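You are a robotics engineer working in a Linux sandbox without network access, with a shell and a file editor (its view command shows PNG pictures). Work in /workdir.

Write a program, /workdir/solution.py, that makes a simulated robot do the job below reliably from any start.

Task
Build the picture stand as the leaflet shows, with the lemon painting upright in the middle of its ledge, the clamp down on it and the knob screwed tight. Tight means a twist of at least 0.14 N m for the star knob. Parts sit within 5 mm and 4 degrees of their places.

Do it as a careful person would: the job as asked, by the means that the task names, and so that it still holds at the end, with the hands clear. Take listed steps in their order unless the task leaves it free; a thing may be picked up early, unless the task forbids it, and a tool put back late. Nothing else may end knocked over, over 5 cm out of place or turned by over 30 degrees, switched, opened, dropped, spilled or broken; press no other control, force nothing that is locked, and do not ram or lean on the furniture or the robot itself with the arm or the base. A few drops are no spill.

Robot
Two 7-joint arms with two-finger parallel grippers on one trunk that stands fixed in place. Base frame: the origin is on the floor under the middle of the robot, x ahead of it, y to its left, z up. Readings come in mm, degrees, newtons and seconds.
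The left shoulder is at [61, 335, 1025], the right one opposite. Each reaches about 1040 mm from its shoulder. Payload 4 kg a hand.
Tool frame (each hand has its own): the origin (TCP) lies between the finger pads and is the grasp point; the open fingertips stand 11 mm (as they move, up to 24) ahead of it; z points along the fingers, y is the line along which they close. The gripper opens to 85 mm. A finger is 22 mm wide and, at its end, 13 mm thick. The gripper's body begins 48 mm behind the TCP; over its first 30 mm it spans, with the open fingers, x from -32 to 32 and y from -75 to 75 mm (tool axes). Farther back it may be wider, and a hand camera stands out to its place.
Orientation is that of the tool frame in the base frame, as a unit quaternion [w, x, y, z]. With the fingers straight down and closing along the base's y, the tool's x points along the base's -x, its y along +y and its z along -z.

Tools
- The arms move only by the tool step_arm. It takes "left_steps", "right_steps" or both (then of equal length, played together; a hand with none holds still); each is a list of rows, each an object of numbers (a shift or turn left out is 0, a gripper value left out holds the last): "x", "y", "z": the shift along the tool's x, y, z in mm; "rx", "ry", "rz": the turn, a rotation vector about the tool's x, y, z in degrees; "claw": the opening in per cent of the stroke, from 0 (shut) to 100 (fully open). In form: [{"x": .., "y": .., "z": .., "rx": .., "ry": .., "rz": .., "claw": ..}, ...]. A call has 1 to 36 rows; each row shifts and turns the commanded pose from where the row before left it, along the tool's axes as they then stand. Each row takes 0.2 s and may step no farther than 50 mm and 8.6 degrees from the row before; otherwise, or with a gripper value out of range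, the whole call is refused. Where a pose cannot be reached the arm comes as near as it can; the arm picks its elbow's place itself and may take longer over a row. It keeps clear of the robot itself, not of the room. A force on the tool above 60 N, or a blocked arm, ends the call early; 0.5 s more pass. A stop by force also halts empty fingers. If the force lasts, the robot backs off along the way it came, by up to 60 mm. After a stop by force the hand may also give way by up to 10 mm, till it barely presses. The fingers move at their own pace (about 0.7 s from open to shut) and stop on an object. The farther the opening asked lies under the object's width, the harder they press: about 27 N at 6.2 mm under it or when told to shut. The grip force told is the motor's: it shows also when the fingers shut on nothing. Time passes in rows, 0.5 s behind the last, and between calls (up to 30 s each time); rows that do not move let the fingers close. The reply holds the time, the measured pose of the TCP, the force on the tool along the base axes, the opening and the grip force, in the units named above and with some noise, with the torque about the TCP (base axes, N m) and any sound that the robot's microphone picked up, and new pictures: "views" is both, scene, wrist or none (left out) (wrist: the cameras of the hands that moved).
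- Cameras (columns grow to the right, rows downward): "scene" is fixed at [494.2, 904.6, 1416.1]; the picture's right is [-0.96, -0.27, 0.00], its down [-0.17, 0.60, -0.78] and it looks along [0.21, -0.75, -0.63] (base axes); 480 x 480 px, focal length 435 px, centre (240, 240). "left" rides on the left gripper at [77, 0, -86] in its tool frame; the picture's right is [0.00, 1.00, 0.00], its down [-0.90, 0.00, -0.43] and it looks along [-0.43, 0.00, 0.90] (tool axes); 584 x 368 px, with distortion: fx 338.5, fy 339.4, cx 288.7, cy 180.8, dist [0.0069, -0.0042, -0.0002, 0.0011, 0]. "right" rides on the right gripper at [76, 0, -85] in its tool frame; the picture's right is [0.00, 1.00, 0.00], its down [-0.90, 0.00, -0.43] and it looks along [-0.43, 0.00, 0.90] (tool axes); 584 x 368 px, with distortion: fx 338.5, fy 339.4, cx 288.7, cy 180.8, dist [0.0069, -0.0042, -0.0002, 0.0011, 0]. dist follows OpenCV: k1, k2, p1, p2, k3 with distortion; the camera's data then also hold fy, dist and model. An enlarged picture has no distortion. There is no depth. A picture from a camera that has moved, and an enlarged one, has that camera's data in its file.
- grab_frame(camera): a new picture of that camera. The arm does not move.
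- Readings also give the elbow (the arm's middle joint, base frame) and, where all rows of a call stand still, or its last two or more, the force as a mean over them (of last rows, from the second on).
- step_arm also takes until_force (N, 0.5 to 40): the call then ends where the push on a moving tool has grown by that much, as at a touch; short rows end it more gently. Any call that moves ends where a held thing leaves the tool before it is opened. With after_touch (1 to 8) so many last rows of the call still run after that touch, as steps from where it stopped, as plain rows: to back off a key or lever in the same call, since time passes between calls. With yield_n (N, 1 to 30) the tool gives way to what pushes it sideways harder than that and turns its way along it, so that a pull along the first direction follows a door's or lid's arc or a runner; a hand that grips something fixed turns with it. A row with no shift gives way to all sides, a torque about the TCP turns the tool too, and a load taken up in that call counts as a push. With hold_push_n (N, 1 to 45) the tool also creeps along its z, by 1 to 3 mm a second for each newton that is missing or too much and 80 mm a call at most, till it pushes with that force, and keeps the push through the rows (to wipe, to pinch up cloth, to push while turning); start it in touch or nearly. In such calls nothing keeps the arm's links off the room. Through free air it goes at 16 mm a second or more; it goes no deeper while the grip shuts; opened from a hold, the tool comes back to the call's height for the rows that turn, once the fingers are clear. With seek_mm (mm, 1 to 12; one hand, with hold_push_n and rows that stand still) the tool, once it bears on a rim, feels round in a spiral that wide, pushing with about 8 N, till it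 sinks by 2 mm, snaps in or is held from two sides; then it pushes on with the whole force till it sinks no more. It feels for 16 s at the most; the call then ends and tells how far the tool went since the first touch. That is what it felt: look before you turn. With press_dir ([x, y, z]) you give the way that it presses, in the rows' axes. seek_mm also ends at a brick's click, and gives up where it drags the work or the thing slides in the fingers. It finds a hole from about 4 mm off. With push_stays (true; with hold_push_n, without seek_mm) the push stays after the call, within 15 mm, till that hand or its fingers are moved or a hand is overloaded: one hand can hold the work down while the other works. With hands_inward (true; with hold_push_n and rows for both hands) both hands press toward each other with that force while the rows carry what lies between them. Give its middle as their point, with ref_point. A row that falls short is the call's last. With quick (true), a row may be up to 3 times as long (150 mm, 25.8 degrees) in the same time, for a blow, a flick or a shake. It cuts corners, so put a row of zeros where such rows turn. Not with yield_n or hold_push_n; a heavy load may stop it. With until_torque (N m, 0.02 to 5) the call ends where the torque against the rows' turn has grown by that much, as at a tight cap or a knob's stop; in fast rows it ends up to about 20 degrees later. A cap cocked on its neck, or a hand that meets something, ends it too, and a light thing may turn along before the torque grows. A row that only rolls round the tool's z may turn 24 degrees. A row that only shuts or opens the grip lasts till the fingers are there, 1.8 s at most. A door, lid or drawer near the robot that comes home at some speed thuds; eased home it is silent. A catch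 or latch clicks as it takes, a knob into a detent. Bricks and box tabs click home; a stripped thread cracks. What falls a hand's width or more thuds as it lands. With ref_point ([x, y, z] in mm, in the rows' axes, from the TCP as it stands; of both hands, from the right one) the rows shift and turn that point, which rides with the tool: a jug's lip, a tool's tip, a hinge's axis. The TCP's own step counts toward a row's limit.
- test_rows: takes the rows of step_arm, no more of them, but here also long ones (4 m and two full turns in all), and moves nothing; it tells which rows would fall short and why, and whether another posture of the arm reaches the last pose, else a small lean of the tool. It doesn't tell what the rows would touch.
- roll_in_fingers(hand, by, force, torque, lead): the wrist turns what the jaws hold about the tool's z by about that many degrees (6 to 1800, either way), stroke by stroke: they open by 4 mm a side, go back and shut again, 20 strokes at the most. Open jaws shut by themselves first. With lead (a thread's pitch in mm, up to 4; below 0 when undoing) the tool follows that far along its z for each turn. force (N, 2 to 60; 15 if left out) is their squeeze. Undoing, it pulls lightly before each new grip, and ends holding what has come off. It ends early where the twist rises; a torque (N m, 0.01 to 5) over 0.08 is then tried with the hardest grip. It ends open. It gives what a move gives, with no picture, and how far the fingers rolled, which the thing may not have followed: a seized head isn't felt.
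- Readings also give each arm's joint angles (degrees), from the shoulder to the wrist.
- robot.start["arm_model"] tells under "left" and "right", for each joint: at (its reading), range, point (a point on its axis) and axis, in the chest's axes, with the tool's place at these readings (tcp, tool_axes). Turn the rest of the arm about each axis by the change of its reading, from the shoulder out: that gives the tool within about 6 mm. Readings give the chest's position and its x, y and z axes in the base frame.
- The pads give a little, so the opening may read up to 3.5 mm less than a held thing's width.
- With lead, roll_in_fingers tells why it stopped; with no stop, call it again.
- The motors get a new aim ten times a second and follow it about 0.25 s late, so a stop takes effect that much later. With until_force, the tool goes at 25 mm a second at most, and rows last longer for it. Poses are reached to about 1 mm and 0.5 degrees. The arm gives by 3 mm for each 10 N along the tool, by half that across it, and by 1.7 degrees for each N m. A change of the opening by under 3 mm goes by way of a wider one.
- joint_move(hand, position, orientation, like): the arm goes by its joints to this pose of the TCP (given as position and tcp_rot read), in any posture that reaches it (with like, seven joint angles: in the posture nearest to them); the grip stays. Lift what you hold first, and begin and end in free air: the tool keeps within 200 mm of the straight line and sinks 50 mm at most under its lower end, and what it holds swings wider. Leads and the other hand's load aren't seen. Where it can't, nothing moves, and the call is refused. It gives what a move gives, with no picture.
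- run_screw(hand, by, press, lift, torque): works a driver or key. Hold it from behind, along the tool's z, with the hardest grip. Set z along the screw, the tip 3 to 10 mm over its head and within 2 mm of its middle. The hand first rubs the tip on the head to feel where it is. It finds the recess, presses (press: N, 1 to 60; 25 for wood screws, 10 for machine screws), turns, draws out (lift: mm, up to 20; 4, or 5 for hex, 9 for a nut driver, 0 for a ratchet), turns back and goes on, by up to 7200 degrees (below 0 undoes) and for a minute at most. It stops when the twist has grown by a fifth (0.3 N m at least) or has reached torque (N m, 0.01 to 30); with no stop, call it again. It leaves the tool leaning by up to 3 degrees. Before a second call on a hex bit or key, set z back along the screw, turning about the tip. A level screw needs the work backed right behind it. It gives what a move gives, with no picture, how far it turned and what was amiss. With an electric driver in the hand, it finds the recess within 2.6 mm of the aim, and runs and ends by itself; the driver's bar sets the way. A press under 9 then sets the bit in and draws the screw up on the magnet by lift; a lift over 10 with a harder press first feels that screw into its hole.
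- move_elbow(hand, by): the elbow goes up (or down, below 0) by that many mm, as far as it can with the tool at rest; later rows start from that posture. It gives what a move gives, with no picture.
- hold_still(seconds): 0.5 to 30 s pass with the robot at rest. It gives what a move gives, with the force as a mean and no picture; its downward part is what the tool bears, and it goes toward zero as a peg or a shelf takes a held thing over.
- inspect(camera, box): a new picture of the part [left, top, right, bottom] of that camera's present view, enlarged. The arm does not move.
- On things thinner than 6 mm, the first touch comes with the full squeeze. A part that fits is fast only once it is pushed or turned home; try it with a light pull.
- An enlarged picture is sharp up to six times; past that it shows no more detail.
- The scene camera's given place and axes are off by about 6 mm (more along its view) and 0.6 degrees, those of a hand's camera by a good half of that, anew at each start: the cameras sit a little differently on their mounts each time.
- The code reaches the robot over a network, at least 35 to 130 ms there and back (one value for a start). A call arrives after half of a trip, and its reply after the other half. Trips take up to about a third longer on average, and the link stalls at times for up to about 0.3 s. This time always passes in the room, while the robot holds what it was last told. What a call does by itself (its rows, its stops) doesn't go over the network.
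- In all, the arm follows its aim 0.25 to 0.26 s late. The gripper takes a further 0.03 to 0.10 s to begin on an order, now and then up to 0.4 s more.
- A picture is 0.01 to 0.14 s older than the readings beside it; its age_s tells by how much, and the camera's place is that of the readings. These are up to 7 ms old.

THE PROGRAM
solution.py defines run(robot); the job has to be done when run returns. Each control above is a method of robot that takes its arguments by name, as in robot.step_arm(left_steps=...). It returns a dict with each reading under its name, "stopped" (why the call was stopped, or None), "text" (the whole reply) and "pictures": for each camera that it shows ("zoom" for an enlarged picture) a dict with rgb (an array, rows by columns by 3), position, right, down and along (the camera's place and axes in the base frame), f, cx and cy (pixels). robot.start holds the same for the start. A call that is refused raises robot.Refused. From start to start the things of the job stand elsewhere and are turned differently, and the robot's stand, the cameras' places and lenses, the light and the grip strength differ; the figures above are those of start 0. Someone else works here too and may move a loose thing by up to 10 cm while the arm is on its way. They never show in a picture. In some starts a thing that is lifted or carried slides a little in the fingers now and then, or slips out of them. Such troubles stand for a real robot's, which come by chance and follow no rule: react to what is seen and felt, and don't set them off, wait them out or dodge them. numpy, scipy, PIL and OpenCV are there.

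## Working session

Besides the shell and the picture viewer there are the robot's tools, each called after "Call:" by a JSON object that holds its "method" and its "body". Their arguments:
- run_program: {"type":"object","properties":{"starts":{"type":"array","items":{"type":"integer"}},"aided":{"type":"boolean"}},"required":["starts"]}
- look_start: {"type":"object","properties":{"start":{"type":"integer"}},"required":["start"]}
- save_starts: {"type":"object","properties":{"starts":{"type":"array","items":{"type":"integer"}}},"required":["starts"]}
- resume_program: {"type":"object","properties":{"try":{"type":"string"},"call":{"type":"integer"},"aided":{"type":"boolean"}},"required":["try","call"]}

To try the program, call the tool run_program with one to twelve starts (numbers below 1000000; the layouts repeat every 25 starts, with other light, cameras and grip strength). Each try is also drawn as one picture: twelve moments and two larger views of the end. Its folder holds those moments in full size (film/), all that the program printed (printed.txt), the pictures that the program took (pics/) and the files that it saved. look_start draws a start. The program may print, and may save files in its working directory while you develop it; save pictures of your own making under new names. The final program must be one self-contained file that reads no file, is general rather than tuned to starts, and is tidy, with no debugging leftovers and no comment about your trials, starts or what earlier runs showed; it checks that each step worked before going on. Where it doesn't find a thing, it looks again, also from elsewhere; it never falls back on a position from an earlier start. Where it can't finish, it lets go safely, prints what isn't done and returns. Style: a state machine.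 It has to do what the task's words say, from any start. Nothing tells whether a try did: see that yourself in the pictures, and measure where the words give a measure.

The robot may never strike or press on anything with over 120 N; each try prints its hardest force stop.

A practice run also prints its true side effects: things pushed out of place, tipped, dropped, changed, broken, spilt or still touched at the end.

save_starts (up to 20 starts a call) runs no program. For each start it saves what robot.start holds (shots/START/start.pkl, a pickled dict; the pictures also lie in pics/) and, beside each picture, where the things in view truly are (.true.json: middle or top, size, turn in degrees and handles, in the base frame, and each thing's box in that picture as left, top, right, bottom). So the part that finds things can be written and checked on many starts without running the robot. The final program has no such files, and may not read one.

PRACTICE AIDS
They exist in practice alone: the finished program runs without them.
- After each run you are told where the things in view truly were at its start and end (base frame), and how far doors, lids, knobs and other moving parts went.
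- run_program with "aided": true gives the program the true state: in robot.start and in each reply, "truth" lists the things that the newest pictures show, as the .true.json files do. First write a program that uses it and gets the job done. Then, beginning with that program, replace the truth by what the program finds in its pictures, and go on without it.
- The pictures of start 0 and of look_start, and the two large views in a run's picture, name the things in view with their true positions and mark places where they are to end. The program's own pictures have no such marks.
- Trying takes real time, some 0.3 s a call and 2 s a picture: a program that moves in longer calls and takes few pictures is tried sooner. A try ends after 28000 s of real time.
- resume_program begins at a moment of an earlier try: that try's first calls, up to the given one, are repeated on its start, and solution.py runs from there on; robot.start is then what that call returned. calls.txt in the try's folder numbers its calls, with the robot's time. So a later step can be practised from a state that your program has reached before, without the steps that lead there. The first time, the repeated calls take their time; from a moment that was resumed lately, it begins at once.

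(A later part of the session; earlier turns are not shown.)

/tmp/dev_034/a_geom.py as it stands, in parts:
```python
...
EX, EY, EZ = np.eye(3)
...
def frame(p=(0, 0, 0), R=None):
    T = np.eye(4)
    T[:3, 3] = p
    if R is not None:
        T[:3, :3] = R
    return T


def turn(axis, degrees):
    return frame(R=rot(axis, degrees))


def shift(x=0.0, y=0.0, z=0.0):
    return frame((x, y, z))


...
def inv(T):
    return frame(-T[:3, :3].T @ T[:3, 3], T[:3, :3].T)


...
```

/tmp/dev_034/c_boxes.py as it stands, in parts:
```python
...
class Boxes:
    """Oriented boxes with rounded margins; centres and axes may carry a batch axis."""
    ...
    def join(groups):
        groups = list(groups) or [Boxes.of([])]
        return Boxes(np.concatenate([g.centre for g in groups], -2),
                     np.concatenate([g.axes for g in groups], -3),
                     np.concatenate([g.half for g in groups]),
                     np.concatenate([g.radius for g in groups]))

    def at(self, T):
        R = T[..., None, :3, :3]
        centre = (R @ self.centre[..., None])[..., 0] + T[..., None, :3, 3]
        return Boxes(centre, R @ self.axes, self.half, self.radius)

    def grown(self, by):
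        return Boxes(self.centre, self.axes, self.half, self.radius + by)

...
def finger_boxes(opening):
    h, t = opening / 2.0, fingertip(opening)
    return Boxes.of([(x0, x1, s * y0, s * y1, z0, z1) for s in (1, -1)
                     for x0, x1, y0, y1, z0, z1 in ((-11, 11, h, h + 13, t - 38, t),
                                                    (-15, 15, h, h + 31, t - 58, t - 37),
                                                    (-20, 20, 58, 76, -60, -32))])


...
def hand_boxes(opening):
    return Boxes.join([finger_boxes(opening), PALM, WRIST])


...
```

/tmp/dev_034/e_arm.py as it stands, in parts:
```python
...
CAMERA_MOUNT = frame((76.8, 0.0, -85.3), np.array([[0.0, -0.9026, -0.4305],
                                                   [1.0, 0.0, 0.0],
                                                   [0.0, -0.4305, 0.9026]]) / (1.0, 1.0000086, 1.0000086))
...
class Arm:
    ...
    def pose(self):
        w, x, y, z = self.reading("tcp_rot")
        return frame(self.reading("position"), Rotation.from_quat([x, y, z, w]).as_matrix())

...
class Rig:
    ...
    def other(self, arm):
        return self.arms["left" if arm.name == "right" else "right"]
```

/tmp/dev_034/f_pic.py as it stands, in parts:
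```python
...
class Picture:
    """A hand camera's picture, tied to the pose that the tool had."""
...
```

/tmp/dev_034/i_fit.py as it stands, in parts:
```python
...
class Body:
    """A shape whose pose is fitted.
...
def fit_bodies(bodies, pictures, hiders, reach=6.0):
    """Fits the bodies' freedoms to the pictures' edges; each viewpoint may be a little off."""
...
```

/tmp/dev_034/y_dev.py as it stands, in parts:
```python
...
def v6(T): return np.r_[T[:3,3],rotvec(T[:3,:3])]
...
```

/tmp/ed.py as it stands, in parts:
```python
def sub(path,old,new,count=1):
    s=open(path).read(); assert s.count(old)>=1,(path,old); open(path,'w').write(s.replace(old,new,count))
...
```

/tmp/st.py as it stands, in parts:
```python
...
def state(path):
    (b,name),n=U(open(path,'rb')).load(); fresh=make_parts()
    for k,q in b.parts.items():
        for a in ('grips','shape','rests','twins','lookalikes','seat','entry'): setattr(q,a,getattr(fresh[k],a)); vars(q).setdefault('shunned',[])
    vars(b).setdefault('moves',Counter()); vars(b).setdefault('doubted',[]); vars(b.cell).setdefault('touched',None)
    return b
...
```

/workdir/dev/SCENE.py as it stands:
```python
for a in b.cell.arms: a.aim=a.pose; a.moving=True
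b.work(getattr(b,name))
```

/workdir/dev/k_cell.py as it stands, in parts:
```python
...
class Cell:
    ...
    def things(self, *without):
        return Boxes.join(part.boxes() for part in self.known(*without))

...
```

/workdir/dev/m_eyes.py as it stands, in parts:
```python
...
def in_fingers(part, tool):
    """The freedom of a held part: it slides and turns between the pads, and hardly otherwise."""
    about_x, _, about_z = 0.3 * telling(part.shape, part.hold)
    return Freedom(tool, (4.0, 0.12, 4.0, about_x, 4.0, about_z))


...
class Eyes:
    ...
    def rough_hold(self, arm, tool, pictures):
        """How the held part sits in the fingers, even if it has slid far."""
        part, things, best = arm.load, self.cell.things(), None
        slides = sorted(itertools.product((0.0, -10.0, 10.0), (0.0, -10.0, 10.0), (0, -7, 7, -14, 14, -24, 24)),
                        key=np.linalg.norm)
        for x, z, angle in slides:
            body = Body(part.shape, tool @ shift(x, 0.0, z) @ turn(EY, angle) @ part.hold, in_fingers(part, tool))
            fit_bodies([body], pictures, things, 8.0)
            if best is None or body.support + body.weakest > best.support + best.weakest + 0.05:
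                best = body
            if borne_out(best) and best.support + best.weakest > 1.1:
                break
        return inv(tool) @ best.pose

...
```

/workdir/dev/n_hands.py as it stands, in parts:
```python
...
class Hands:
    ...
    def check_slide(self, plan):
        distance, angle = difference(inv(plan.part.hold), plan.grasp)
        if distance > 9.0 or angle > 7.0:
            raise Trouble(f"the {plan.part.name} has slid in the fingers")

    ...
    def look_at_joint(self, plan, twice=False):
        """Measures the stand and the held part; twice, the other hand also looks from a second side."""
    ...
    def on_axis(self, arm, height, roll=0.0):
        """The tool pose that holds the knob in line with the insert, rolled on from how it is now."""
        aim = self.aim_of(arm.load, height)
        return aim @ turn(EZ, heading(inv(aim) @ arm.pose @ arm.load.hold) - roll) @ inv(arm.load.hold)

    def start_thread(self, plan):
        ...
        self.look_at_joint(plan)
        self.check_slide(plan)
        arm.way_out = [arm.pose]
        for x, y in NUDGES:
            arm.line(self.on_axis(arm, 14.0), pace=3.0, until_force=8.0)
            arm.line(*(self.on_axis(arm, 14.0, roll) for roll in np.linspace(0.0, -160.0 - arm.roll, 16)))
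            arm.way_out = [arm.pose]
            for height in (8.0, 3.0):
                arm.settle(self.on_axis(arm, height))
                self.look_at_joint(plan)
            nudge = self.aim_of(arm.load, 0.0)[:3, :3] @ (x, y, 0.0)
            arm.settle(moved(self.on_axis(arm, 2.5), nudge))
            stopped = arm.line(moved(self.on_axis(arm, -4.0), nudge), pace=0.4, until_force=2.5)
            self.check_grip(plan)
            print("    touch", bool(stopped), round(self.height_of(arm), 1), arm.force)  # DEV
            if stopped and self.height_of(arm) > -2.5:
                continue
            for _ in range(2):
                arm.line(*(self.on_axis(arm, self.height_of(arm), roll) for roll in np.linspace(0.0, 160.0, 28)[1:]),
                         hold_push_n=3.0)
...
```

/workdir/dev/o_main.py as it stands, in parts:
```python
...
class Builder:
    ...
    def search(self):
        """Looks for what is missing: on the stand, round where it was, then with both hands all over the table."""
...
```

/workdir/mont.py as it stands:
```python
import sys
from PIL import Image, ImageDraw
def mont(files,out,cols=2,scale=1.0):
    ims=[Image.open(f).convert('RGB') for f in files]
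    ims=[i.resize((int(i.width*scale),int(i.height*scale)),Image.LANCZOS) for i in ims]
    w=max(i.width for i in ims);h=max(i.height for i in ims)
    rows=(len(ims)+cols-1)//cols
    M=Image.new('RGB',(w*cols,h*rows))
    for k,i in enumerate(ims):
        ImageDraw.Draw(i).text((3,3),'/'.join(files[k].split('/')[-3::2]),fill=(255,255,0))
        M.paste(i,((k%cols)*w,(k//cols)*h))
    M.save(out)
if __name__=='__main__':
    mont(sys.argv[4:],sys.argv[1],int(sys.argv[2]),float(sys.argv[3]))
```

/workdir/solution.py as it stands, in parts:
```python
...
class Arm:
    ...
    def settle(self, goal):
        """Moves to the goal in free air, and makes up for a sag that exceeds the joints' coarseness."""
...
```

```bash
cd /workdir; head -75 runs/036_start50/printed.txt | cut -c1-230; ls runs | tail -3
```

```text
[437] t=940 cpu=7 insert
    [442] base 0.84 [-0.4 -0.1 0.1]; left post 211 0.27 0.27 [-0.1 -0.3 0. -0.8 -0.1 -0.3]; rail 477 0.64 0.64 [ 0.2 2.7 -0.1 -0.4 0.2 -0. ]; HELD painting 943 0.88 0.78 d[-2.6 -0.1 4.  0.1 7.4 -0.3] at[ 19.8 -29.7 28.4  0.1 -7.3 
Trouble: the painting has slid in the fingers
[442] t=949 cpu=9 recover
[443] t=952 cpu=9 search
[443] t=952 cpu=9 choose_way
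[443] t=952 cpu=9 carry
    [446] base 0.87 [ 0.4 1. -0.1]; rail 0 0.00 0.00 [ 0.  2.5 -0. -0.4 0. -0. ]
[449] t=960 cpu=10 insert
    [453] base 0.80 [-0.9 -0.9 -0. ]; left post 319 0.35 0.32 [-0.1 -0.2 0. -1. -0. -0.3]; rail 537 0.67 0.65 [ 0.1 2.5 -0.4 -0.2 0.2 0.1]; HELD painting 931 0.89 0.80 d[-0.6 -0.1 0.  0.1 0.  0.1] at[ -0.1 -30.4 39.8 -0.  -0.1 -0.
    [457] base 0.78 [ 0.1 -0.1 -0. ]; rail 428 0.63 0.60 [ 0.3 2.5 -0.1 -0.5 0.1 0. ]; HELD painting 973 0.91 0.83 d[ 0.1 -0.1 -0.1 -0.1 -0. -0. ] at[ 1.2 -4. 31.1 -0.1 -0.1 0.1]
    at painting 2.2 False [ 0.7  0.  -1.1]
    at painting 0.5 False [0.3 0.5 2.5]
    [464] base 0.79 [ 0.2 -0.2 -0. ]; mast 38 0.20 0.20 [-0. -0.3 0. -1.1 0.  0. ]; rail 269 0.66 0.64 [-0.  2.7 -0.1 -0.5 0.1 0. ]; HELD painting 747 0.84 0.68 d[ 0.7 -0.1 0. -0.1 0.1 -0.1] at[ 0.  0.9 -0.  0.2 0.  0.3]
[464] t=977 cpu=15 let_go
[467] t=984 cpu=15 check_seat
    [470] base 0.68 [0.4 0.3 0. ]; painting 813 0.86 0.81 [-0.  0.5 0.1 -1.7 0.1 0.1]
    seated painting [0.5 1.7]
[470] t=986 cpu=16 choose_move
The right hand is to fit the clamp
[470] t=986 cpu=17 take clamp right cost 22 w 50 grasp [ 0. -8. 27.] [0. 1. 0.] fits
    [475] confirm clamp 398 0.58 0.53 [ 0.7  0.  -1.4 -0.   0.4  0. ]
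    [477] confirm clamp 460 0.58 0.57 [ 0.   0.   0.5 -0.  -0.1  0. ]
    [479] confirm clamp 466 0.59 0.54 [-0.1  0.  -0.2 -0.   0.   0. ]
[482] t=1012 cpu=17 carry
    [487] base 0.68 [ 0.8 -1.2 0. ]; painting 437 0.94 0.91 [ 0.5 0.1 -0. -1.8 -0. -0.1]
[492] t=1034 cpu=19 insert
    [496] base 0.75 [0.1 0.6 0.1]; painting 437 0.87 0.87 [ 0.4 0.2 -0.1 -1.9 -0. -0.1]; HELD clamp 826 0.70 0.68 d[-0.3 -0.1 0.9 0. -0.4 -0. ] at[ -0.6  1.3 121.3  0.2 -0.1 -0.2]
    [500] base 0.73 [-0.5 0.3 -0. ]; painting 487 0.87 0.86 [ 0.4 0.2 -0.1 -1.9 -0. -0. ]; HELD clamp 958 0.70 0.68 d[ 0.1 -0.1 0. -0. -0.1 -0.1] at[ 0.4 4.2 96.6 -0.9 0.2 -0. ]
    at clamp 67.7 False [-0.2  0.2 -0.5]
    at clamp 5.3 False [-0.1 -0.2 -1.3]
    at clamp -0.5 False [1.  0.6 2.1]
    [508] base 0.68 [-0.6 -0.5 0. ]; painting 303 0.88 0.86 [ 0.6 0.3 -0.2 -1.8 0. -0.1]; HELD clamp 885 0.68 0.62 d[ 0.4 -0.1 -0.4 0.1 0.4 -0. ] at[ 0.9 1.9 -0.9 -1.4 0.1 -0.1]
[508] t=1058 cpu=22 let_go
[511] t=1065 cpu=22 check_seat
    [514] base 0.72 [0.7 0.3 0. ]; clamp 853 0.69 0.65 [ 0.5 2.4 -0.5 -1.8 -0.1 -0.3]
    seated clamp [2.5 1.8]
[514] t=1066 cpu=23 choose_move
The right hand is to fit the knob
[514] t=1066 cpu=23 take knob right cost 23 w 27 grasp [-0. -0. 54.] [ 0.  0. -1.] fits
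    [520] confirm knob 204 0.63 0.6 [ 0.4 -1.5 -0.  -0.  -0.  -0.7]
    [522] confirm knob 211 0.59 0.56 [ 0.1 -0.2 -0.   0.  -0.   0.4]
    [524] confirm knob 235 0.52 0.5 [-0.4 -0.5 -0.   0.  -0.  -0. ]
[528] t=1094 cpu=24 carry
    [531] base 0.66 [ 0.5 -1. -0.1]; clamp 520 0.63 0.61 [ 0.3 2.4 -0.2 -1.2 -0.1 -0.1]
[536] t=1108 cpu=26 start_thread
    [540] base 0.65 [-0.8 1.  0. ]; clamp 1293 0.58 0.47 [ 0.4 2.4 -0.6 -1.3 -0.2 -0.3]; HELD knob 449 0.54 0.41 d[-1.1 0.  0.6 -0.1 -1.1 -0. ] at[  1.8  -1.8  31.6  -0.  -1.2 -120.1]
    [547] base 0.66 [ 0.2 -0.3 0. ]; clamp 1335 0.64 0.60 [ 0.4 2.5 -0.5 -1.3 -0.1 -0.1]; HELD knob 364 0.47 0.34 d[ 12.3 -0.1 -18.5 -0.1 -0.1 -0.1] at[ 9.5  6.9 23.1 -0.8  1.4 157.3]
    [553] base 0.74 [ 2.  0.7 -0.1]; mast 299 0.17 0.11 [-0. -0.3 -0.1 -1.1 0.3 0. ]; rail 203 0.06 0.04 [-0.1 2.8 -0. -0.4 0. -0.2]; painting 806 0.32 0.04 [-0.9 -0.7 -0.1 -1.4 -0. -0.4]; clamp 1255 0.16 0.08 [-0.1 3.6 -0.4 -1.2 
Trouble: the base is not where it was
[553] t=1149 cpu=53 recover
[555] t=1162 cpu=53 search
    base [0.33, 0.23, 0.22, 0.22, 0.24]
Cannot find the base
[567] t=1186 cpu=58 put_back
[577] t=1222 cpu=59 search
    base [0.31, 0.34, 0.28, 0.22, 0.18]
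    knob []
    tumbled knob []
    [597] confirm block 261 0.6 0.58 [-0.3 -0.2  0.  -0.  -0.   0.9]
    [597] confirm knob 252 0.1 0.08 [ 693.96 -297.66  746.5    -0.     -0.     -0.14]
    base [0.22, 0.21, 0.21, 0.19, 0.18]
    knob [0.68, 0.57]
    tumbled knob []
    [597] found knob [ 600. -101.  761.] up [0. 0. 1.]
    [629] confirm knob 693 0.53 0.51 [-0.1  0.6 -0.  -0.   0.   0.5]
    [629] confirm block 1232 0.49 0.38 [ 1.  -0.6 -0.  -0.   0.  -0.8]
    base [0.4, 0.34, 0.27, 0.31, 0.28, 0.25, 0.21, 0.19]
    [629] found base [645.  96. 766.] up [-0. -0.  1.]
[629] t=1382 cpu=142 choose_move
The right hand is to fit the knob
[629] t=1382 cpu=142 take knob right cost 50 w 27 grasp [-0. -0. 54.] [ 0.  0. -1.] fits
    [632] confirm knob 205 0.65 0.61 [ 0.  -1.3 -0.  -0.  -0.   0.2]
    [634] confirm knob 211 0.6 0.55 [ 0.2  0.2 -0.   0.  -0.  -0.2]
    [636] confirm knob 235 0.53 0.49 [-0.4 -0.8 -0.  -0.  -0.   0.6]
034_start55
034_start56
036_start50
```

```bash
cd /workdir; rm dev/SCENE.py; R=runs/036_start50; grep -n "^    \[553\]" $R/printed.txt | cut -c1-420; python3 mont.py /tmp/m.png 3 0.42 $R/m540_0.jpg $R/m540_1.jpg $R/m540_2.jpg $R/m547_0.jpg $R/m547_1.jpg $R/m547_2.jpg $R/m553_0.jpg $R/m553_1.jpg $R/m553_2.jpg; sed -n 536,556p $R/calls.txt | paste - - -
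```

```text
49:    [553] base 0.74 [ 2.  0.7 -0.1]; mast 299 0.17 0.11 [-0. -0.3 -0.1 -1.1 0.3 0. ]; rail 203 0.06 0.04 [-0.1 2.8 -0. -0.4 0. -0.2]; painting 806 0.32 0.04 [-0.9 -0.7 -0.1 -1.4 -0. -0.4]; clamp 1255 0.16 0.08 [-0.1 3.6 -0.4 -1.2 0.1 0.2]; HELD knob 377 0.49 0.33 d[-0.4 -0.1 0.6 -0.  0.3 0. ] at[ -3.1 -0.5 -0.3 -0.2  1.3 157.4]
536 1108.1 s joint_move	537 1109.5 s hold_still	538 1109.5 s grab_frame
539 1109.6 s grab_frame	540 1109.8 s inspect	541 1121.1 s step_arm
542 1129.0 s step_arm	543 1134.7 s step_arm	544 1135.9 s step_arm
545 1136.0 s grab_frame	546 1136.1 s grab_frame	547 1136.2 s inspect
548 1146.7 s step_arm	549 1147.8 s step_arm	550 1149.0 s step_arm
551 1149.1 s grab_frame	552 1149.2 s grab_frame	553 1149.3 s inspect
554 1159.4 s hold_still	555 1161.8 s step_arm	556 1165.0 s joint_move
```

View /tmp/m.png

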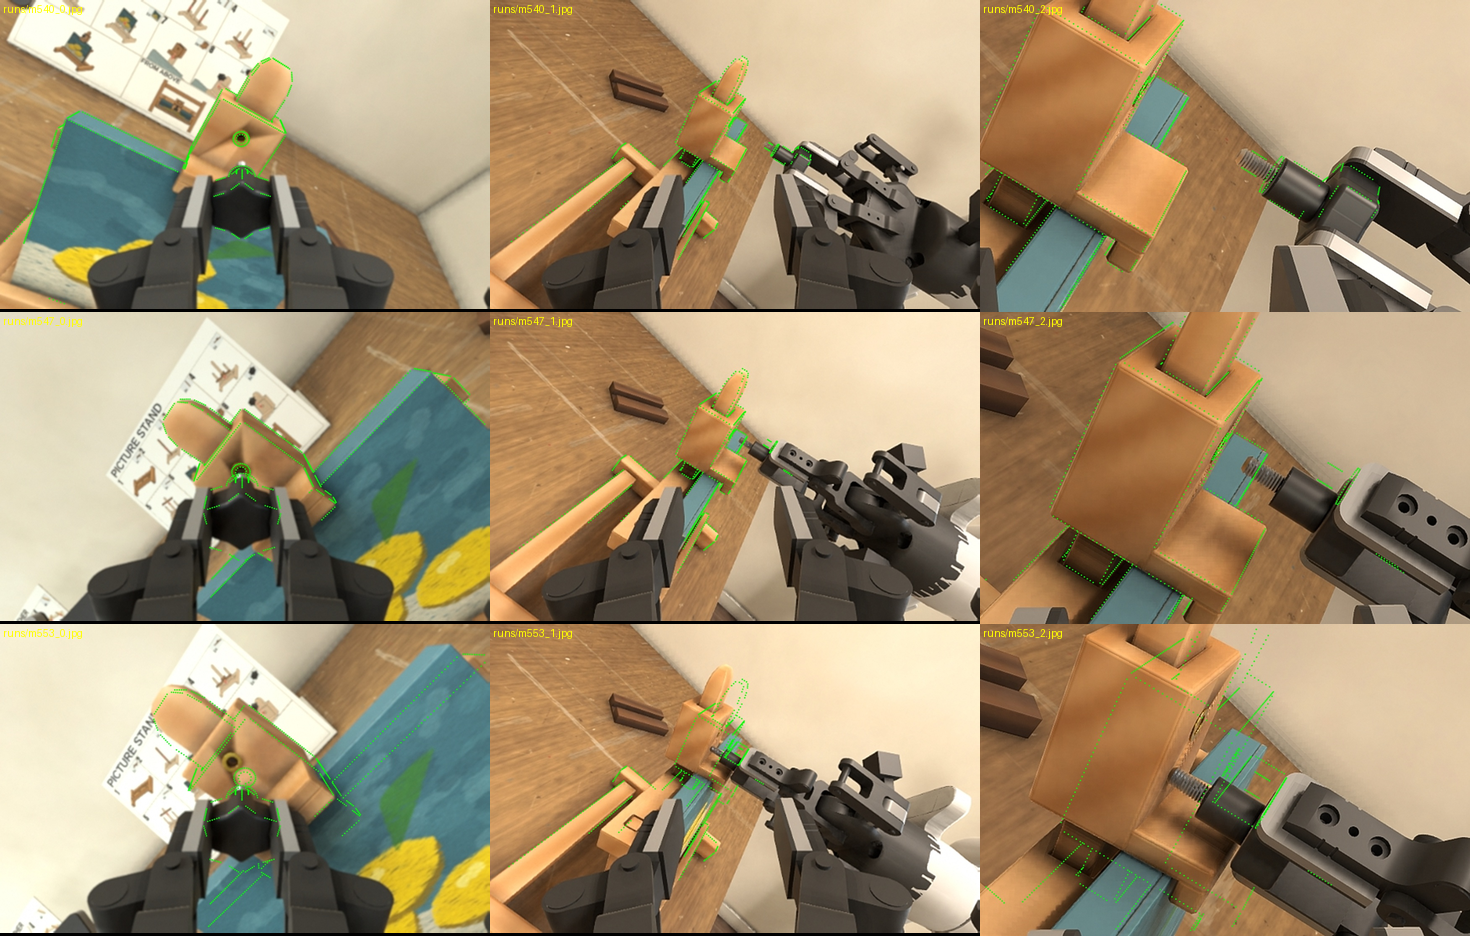

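```bash
cd /workdir; python3 - <<'EOF'
import re,glob,numpy as np
rows={}
for f in sorted(glob.glob('runs/03[0-3]_start*/printed.txt')+glob.glob('runs/02[89]_start*/printed.txt')+['runs/036_start50/printed.txt']):
    for l in open(f):
        m=re.search(r'\[(\d+)\].*HELD ([a-z ]+) (\d+) ([\d.]+) ([\d.]+) d\[([^\]]*)\]',l)
        if m: rows.setdefault(m[2],[]).append((f.split('/')[1],int(m[1]),int(m[3]),float(m[4]),float(m[5]),np.array(m[6].split(),float)))
for k,v in rows.items():
    s=np.array([r[3]+r[4] for r in v]); print(k,len(v),'sum pct',np.percentile(s,[1,10,50]).round(2),'below1.1',(s<1.1).mean().round(2))
    for r in v:
        if np.linalg.norm(r[5][:3])>4.5 or abs(r[5][4])>(3.0 if k=='knob' else 5): print('     ',*r)
EOF
```

```text
mast 92 sum pct [0.94 1.07 1.3 ] below1.1 0.12
      028_start17 117 803 0.5 0.44 [-4.5  0.  -0.4 -0.   0.  -0.3]
      032_start57 123 1036 0.74 0.73 [-4.  -0.   2.4  0.   0.  -0.1]
      032_start57 161 705 0.83 0.78 [ 5.6 -0.  -3.3 -0.2  0.  -0.3]
right post 75 sum pct [0.97 1.05 1.25] below1.1 0.17
      030_start20 167 1374 0.66 0.64 [ 0.5  0.1 -5.1  0.1 -0.8  0.1]
left post 72 sum pct [0.91 0.97 1.12] below1.1 0.44
ledge 70 sum pct [0.92 1.04 1.3 ] below1.1 0.17
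      032_start40 286 795 0.71 0.62 [-2.5  0.   1.2 -0.2  7.4 -0.6]
rail 88 sum pct [1.05 1.15 1.33] below1.1 0.06
      032_start41 360 1216 0.73 0.72 [-1.9  0.1  2.4 -0.2  5.8 -0.2]
      032_start42 330 1366 0.75 0.74 [-0.1 -0.   0.6 -0.1 -6.8  0. ]
painting 71 sum pct [1.2  1.61 1.8 ] below1.1 0.01
      032_start24 387 947 0.92 0.88 [ 1.  -0.   2.9  0.1 -6.  -0.1]
      036_start50 442 943 0.88 0.78 [-2.6 -0.1  4.   0.1  7.4 -0.3]
clamp 72 sum pct [1.03 1.18 1.36] below1.1 0.04
      028_start15 581 991 0.71 0.63 [ 3.1 -0.1  5.3 -0.   4.1 -0.2]
      032_start38 559 1119 0.73 0.73 [-0.  -0.1  5.   0.1  3.9 -0.1]
      032_start42 509 1178 0.62 0.6 [ 9.1 -0.1 16.9 -0.1 -2.3 -0. ]
knob 99 sum pct [0.77 0.85 0.97] below1.1 0.83
      032_start40 573 555 0.58 0.55 [10.1 -0.   4.1  0.1  2.1 -0.1]
      036_start50 547 364 0.47 0.34 [ 12.3  -0.1 -18.5  -0.1  -0.1  -0.1]
      036_start50 659 547 0.54 0.27 [ 0.8  0.   0.7  0.1  3.3 -0. ]
      036_start50 663 552 0.41 0.38 [-1.4 -0.   0.  -0.   5.4  0. ]
      036_start50 671 479 0.54 0.33 [ 1.4  0.   0.5  0.1 -5.5 -0. ]
```

```bash
cd /workdir; ls runs/036_start50/*.pkl | xargs -n1 basename | paste -s; ls runs/036_start50/pics | grep png | sed -n '1,400p' | paste -s | cut -c1-2500; grep -n "knob" dev/h_parts.py | cut -c1-170
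```

```text
s_carry_443.pkl	s_carry_482.pkl	s_carry_528.pkl	s_carry_640.pkl	s_check_seat_467.pkl	s_check_seat_511.pkl	s_choose_move_470.pkl	s_choose_move_514.pkl	s_choose_move_629.pkl	s_choose_move_707.pkl	s_choose_way_443.pkl	s_finish_707.pkl	s_insert_437.pkl	s_insert_449.pkl	s_insert_492.pkl	s_let_go_464.pkl	s_let_go_508.pkl	s_put_back_567.pkl	s_recover_442.pkl	s_recover_553.pkl	s_search_443.pkl	s_search_555.pkl	s_search_577.pkl	s_start_thread_536.pkl	s_start_thread_648.pkl	s_take_470.pkl	s_take_514.pkl	s_take_629.pkl	s_tighten_685.pkl
485_right.png	487_left.png	488_zoom.png	492_left.png	497_right.png	498_left.png	499_zoom.png	501_right.png	502_left.png	503_zoom.png	508_right.png	509_left.png	510_zoom.png	515_left.png	517_right.png	522_right.png	524_right.png	526_right.png	534_left.png	542_right.png	543_left.png	544_zoom.png	546_right.png	547_left.png	548_zoom.png	554_right.png	555_left.png	556_zoom.png	560_left.png	562_right.png	568_right.png	570_right.png	572_right.png	580_left.png	587_right.png	588_left.png	589_zoom.png	594_right.png	595_left.png	596_zoom.png	601_right.png	602_left.png	603_zoom.png	609_left.png	613_left.png	617_left.png	632_left.png	635_left.png	638_left.png	643_right.png	646_right.png	649_right.png	653_right.png	656_right.png	659_right.png	663_right.png	666_right.png	670_left.png	673_left.png	676_left.png	679_left.png	682_left.png	685_right.png	687_right.png	689_right.png	697_left.png	704_right.png	705_left.png	706_zoom.png	711_right.png	712_left.png	713_zoom.png	715_right.png	716_left.png	717_zoom.png	724_right.png	725_left.png	726_zoom.png	728_right.png	729_left.png	730_zoom.png	737_right.png	738_left.png	739_zoom.png	741_right.png	742_left.png	743_zoom.png	748_right.png	749_left.png	750_zoom.png	754_right.png	755_left.png	756_zoom.png	761_right.png	762_left.png	763_zoom.png	767_left.png	770_right.png
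1:ORDER = ("mast", "right post", "left post", "ledge", "rail", "painting", "clamp", "knob")
80:def knob_shape():
184:def knob_grips(shape):
229:    """Whether it is the knob, upright with its stud at the hole of the block."""
230:    return (part.name == "knob" and pose[2, 2] > 0.95 and block.pose is not None
260:              Part("knob", knob_shape(), "plastic", upright, knob_grips, clamp_seat @ INSERT, 0.0,
266:    parts["knob"].rests[-1:] = KNOB_ON_ITS_SIDE, KNOB_ON_ITS_RIM
```

```bash
cd /workdir; cat > /tmp/r51.py <<'EOF'
exec(open('/tmp/st.py').read())
import json
def pics_of(b,run,ns,arm,opening):
    out=[]; tools={}
    for n in ns:
        f=glob.glob(f'{run}/pics/{n:03d}_*.json')[0]; cam=f.split('_')[-1][:-5]; d=json.load(open(f)); d['rgb']=cv2.imread(f[:-5]+'.png')[...,::-1]
        if cam=='zoom': cam=b.cell.rig.other(arm).name
        R=np.stack([d[k] for k in('right','down','along')],1)@CAMERA_MOUNT[:3,:3].T
        pos=np.array(d['position'])-R@CAMERA_MOUNT[:3,3]; tools[cam]=frame(pos,R); out.append((d,cam,pos))
    ps=[]
    for d,cam,pos in out:
        a=b.cell.rig.arms[cam]; o=b.cell.rig.other(a)
        ps.append(Picture(d,a,pos,Boxes.join([finger_boxes(a.opening).at(tools[cam]).grown(2.0),hand_boxes(o.opening).at(tools[o.name])])))
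    return ps,tools[arm.name]
def trial(run,pkl,ns):
    b=state(f'{run}/{pkl}'); arm=b.plan.arm; part=arm.load
    ps,tool=pics_of(b,run,ns,arm,0); res=[]
    slides = sorted(itertools.product((0.0, -10.0, 10.0), (0.0, -10.0, 10.0), (0, -7, 7, -14, 14, -24, 24)),key=np.linalg.norm)
    for x,z,a in slides:
        body=Body(part.shape,tool@shift(x,0,z)@turn(EY,a)@part.hold,in_fingers(part,tool)); fit_bodies([body],ps,b.cell.things(),8.0)
        d=v6(inv(tool)@body.pose@inv(part.hold)); res.append((round(body.support+body.weakest,2),round(body.seen),round(body.seen*body.support),(x,z,a),d[[0,2,4]].round(1)))
    print(run,ns,'first',res[0])
    for r in sorted(res,key=lambda r:-r[0])[:7]: print('    ',r)
if __name__=='__main__':
    trial('runs/036_start50','s_start_thread_536.pkl',(594,595,596))
    trial('runs/036_start50','s_start_thread_648.pkl',(715,716,717))
EOF
export OPENBLAS_NUM_THREADS=1; timeout 200 python3 /tmp/r51.py 2>&1 | cut -c1-200 | tail -32; ls runs/032_start40/s_start_thread* runs/032_start42/s_insert_5*; grep -n "573\]" -B3 -A6 runs/032_start40/printed.txt | cut -c1-200;  ls runs/032_start40/pics | grep png | tail -42 | paste -s; ls runs/032_start42/pics | grep png | awk -F_ '$1>540 && $1<590' | paste -s
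```

```text
runs/036_start50 (594, 595, 596) first (np.float64(0.8), 548, 276, (0.0, 0.0, 0), array([-2.3,  1.1,  1.5]))
     (np.float64(0.84), 363, 160, (0.0, -10.0, 14), array([  9.6, -16.9,   0.1]))
     (np.float64(0.82), 525, 267, (10.0, 0.0, -14), array([-0.6,  0.8, -1. ]))
     (np.float64(0.8), 548, 276, (0.0, 0.0, 0), array([-2.3,  1.1,  1.5]))
     (np.float64(0.8), 542, 272, (0.0, 0.0, -7), array([-2.1,  1.1,  1.1]))
     (np.float64(0.8), 556, 278, (0.0, 0.0, 7), array([-2.5,  1. ,  2.5]))
     (np.float64(0.8), 524, 270, (-10.0, 0.0, 7), array([-2.8,  1.1,  2.5]))
     (np.float64(0.79), 559, 281, (-10.0, 0.0, 14), array([-2.9,  1. ,  2.9]))
runs/036_start50 (715, 716, 717) first (np.float64(0.79), 472, 231, (0.0, 0.0, 0), array([0.1, 3.1, 2.5]))
     (np.float64(0.82), 481, 241, (10.0, 10.0, -14), array([1.4, 2.8, 0.8]))
     (np.float64(0.81), 559, 233, (0.0, 10.0, 7), array([-1.7,  2.9,  8.7]))
     (np.float64(0.8), 472, 232, (0.0, 10.0, 0), array([0. , 3.2, 2.4]))
     (np.float64(0.79), 472, 231, (0.0, 0.0, 0), array([0.1, 3.1, 2.5]))
     (np.float64(0.79), 353, 142, (10.0, -10.0, 0), array([ 11.1, -14.2,  -3.8]))
     (np.float64(0.74), 364, 144, (10.0, -10.0, 7), array([  9. , -14.4,   4.4]))
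     (np.float64(0.71), 342, 132, (10.0, -10.0, -7), array([ 11.6, -13.7,  -5.2]))
runs/032_start40/s_start_thread_520.pkl
runs/032_start40/s_start_thread_569.pkl
runs/032_start40/s_start_thread_578.pkl
runs/032_start42/s_insert_505.pkl
runs/032_start42/s_insert_514.pkl
226-[561] t=1242 cpu=450 carry
227-    [564] base 0.57 [-0.5 0.1 -0.2]; clamp 553 0.56 0.55 [-0.1 2.  0.1 -1.5 -0.2 -0.4]
228-[569] t=1259 cpu=452 start_thread
229:    [573] base 0.58 [-0.4 0.2 0. ]; clamp 1228 0.62 0.54 [ 0.2 2.2 -0.1 -1.7 -0.1 -0. ]; HELD knob 555 0.58 0.55 d[10.1 -0.  4.1 0.1 2.1 -0.1] at[ 6.8 -10.5 28.3 -1.  -1.8 -59.9]
230-Trouble: the knob has slid in the fingers
231:[573] t=1260 cpu=454 recover
232-[574] t=1264 cpu=454 search
233-[574] t=1264 cpu=454 choose_way
234-[574] t=1264 cpu=454 carry
235-    [577] base 0.57 [ 0.6 -0.2 -0. ]; clamp 553 0.54 0.52 [ 0.4 2.3 -0.1 -1.3 -0.2 -0.3]
236-[578] t=1269 cpu=456 start_thread
237-    [582] base 0.57 [-0.5 0.5 0.1]; clamp 1279 0.64 0.56 [ 0.2 2.1 -0.2 -1.7 -0.1 -0.1]; HELD knob 519 0.54 0.52 d[ 0.1 -0. -0.3 0.1 -0.2 -0.1] at[ -0.4  0.1 32.8  0.3  0.3 -60.1]
570_zoom.png	575_right.png	576_left.png	577_zoom.png	592_right.png	596_right.png	599_right.png	602_right.png	604_right.png	606_right.png	612_left.png	620_right.png	621_left.png	622_zoom.png	626_left.png	629_right.png	630_left.png	631_zoom.png	635_right.png	636_left.png	637_zoom.png	639_right.png	640_left.png	641_zoom.png	648_right.png	649_left.png	650_zoom.png	652_right.png	653_left.png	654_zoom.png	659_right.png	660_left.png	661_zoom.png	666_right.png	667_left.png	668_zoom.png	672_right.png	673_left.png	674_zoom.png	685_right.png	688_left.png	691_right.png
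547_right.png	555_left.png	556_right.png	557_zoom.png	561_right.png	564_left.png	565_right.png	566_zoom.png	568_left.png	569_right.png	570_zoom.png	577_left.png	578_right.png	579_zoom.png	584_left.png	585_right.png	588_right.png
```

```bash
cd /workdir; cat > /tmp/e2.py <<'EOF'
exec(open('/tmp/ed.py').read())
sub('dev/m_eyes.py','''            if best is None or body.support + body.weakest > best.support + best.weakest + 0.05:
                best = body''','''            if best is None or (body.support + body.weakest > best.support + best.weakest + 0.05
                                and body.seen * body.support > best.seen * best.support):
                best = body''')
sub('dev/n_hands.py','''                arm.settle(self.on_axis(arm, height))
                self.look_at_joint(plan)
''','''                arm.settle(self.on_axis(arm, height))
                self.look_at_joint(plan)
                self.check_slide(plan)
''')
s=open('dev/a_geom.py').read()
open('dev/a_geom.py','w').write('''"""Builds the picture stand as its leaflet shows, sets the painting on it, clamps it and screws the knob tight.

The hand cameras find each part by fitting its edges. One hand fits the part while the other's camera watches.
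Builder, at the end of the file, is the state machine.
"""
'''+s)
EOF
python3 /tmp/e2.py; ./final.sh; head -8 solution.py; tail -6 solution.py
cat > /tmp/r52.py <<'EOF'
src=open('/tmp/r51.py').read().split("if __name__")[0]; exec(src)
import sys
run,pkl,ns=eval(sys.argv[1]); b=state(f'{run}/{pkl}'); arm=b.plan.arm; ps,tool=pics_of(b,run,ns,arm,0)
print(run,v6(b.eyes.rough_hold(arm,tool,ps)@inv(arm.load.hold)).round(1))
EOF
export OPENBLAS_NUM_THREADS=1
(timeout 40 python3 /tmp/r52.py "'runs/036_start50','s_start_thread_536.pkl',(594,595,596)" 2>&1 | tail -1 | cut -c1-200) &
(timeout 20 python3 /tmp/r52.py "'runs/032_start40','s_start_thread_569.pkl',(620,621,622)" 2>&1 | tail -1| cut -c1-200; timeout 20 python3 /tmp/r52.py "'runs/032_start42','s_insert_505.pkl',(555,556,557)" 2>&1 | tail -1| cut -c1-200) ; wait
python3 -c "import runpy;g=runpy.run_path('solution.py');print('run' in g)"; diff /tmp/solution_034.py solution.py | grep -c '^[<>]'
```

```text
python3.13: No module named pyflakes
3385 solution.py
"""Builds the picture stand as its leaflet shows, sets the painting on it, clamps it and screws the knob tight.

The hand cameras find each part by fitting its edges. One hand fits the part while the other's camera watches.
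Builder, at the end of the file, is the state machine.
"""
import itertools
from collections import Counter
from contextlib import contextmanager



def run(robot):
    builder = Builder(robot)
    builder.work(builder.survey)
runs/032_start40 [9.7 0.  5.  0.  2.5 0. ]
runs/036_start50 [-2.3  0.   1.1 -0.   1.5  0. ]
runs/032_start42 [ 8.6 -0.1 18.3  0.  -2.4 -0. ]
True
38
```

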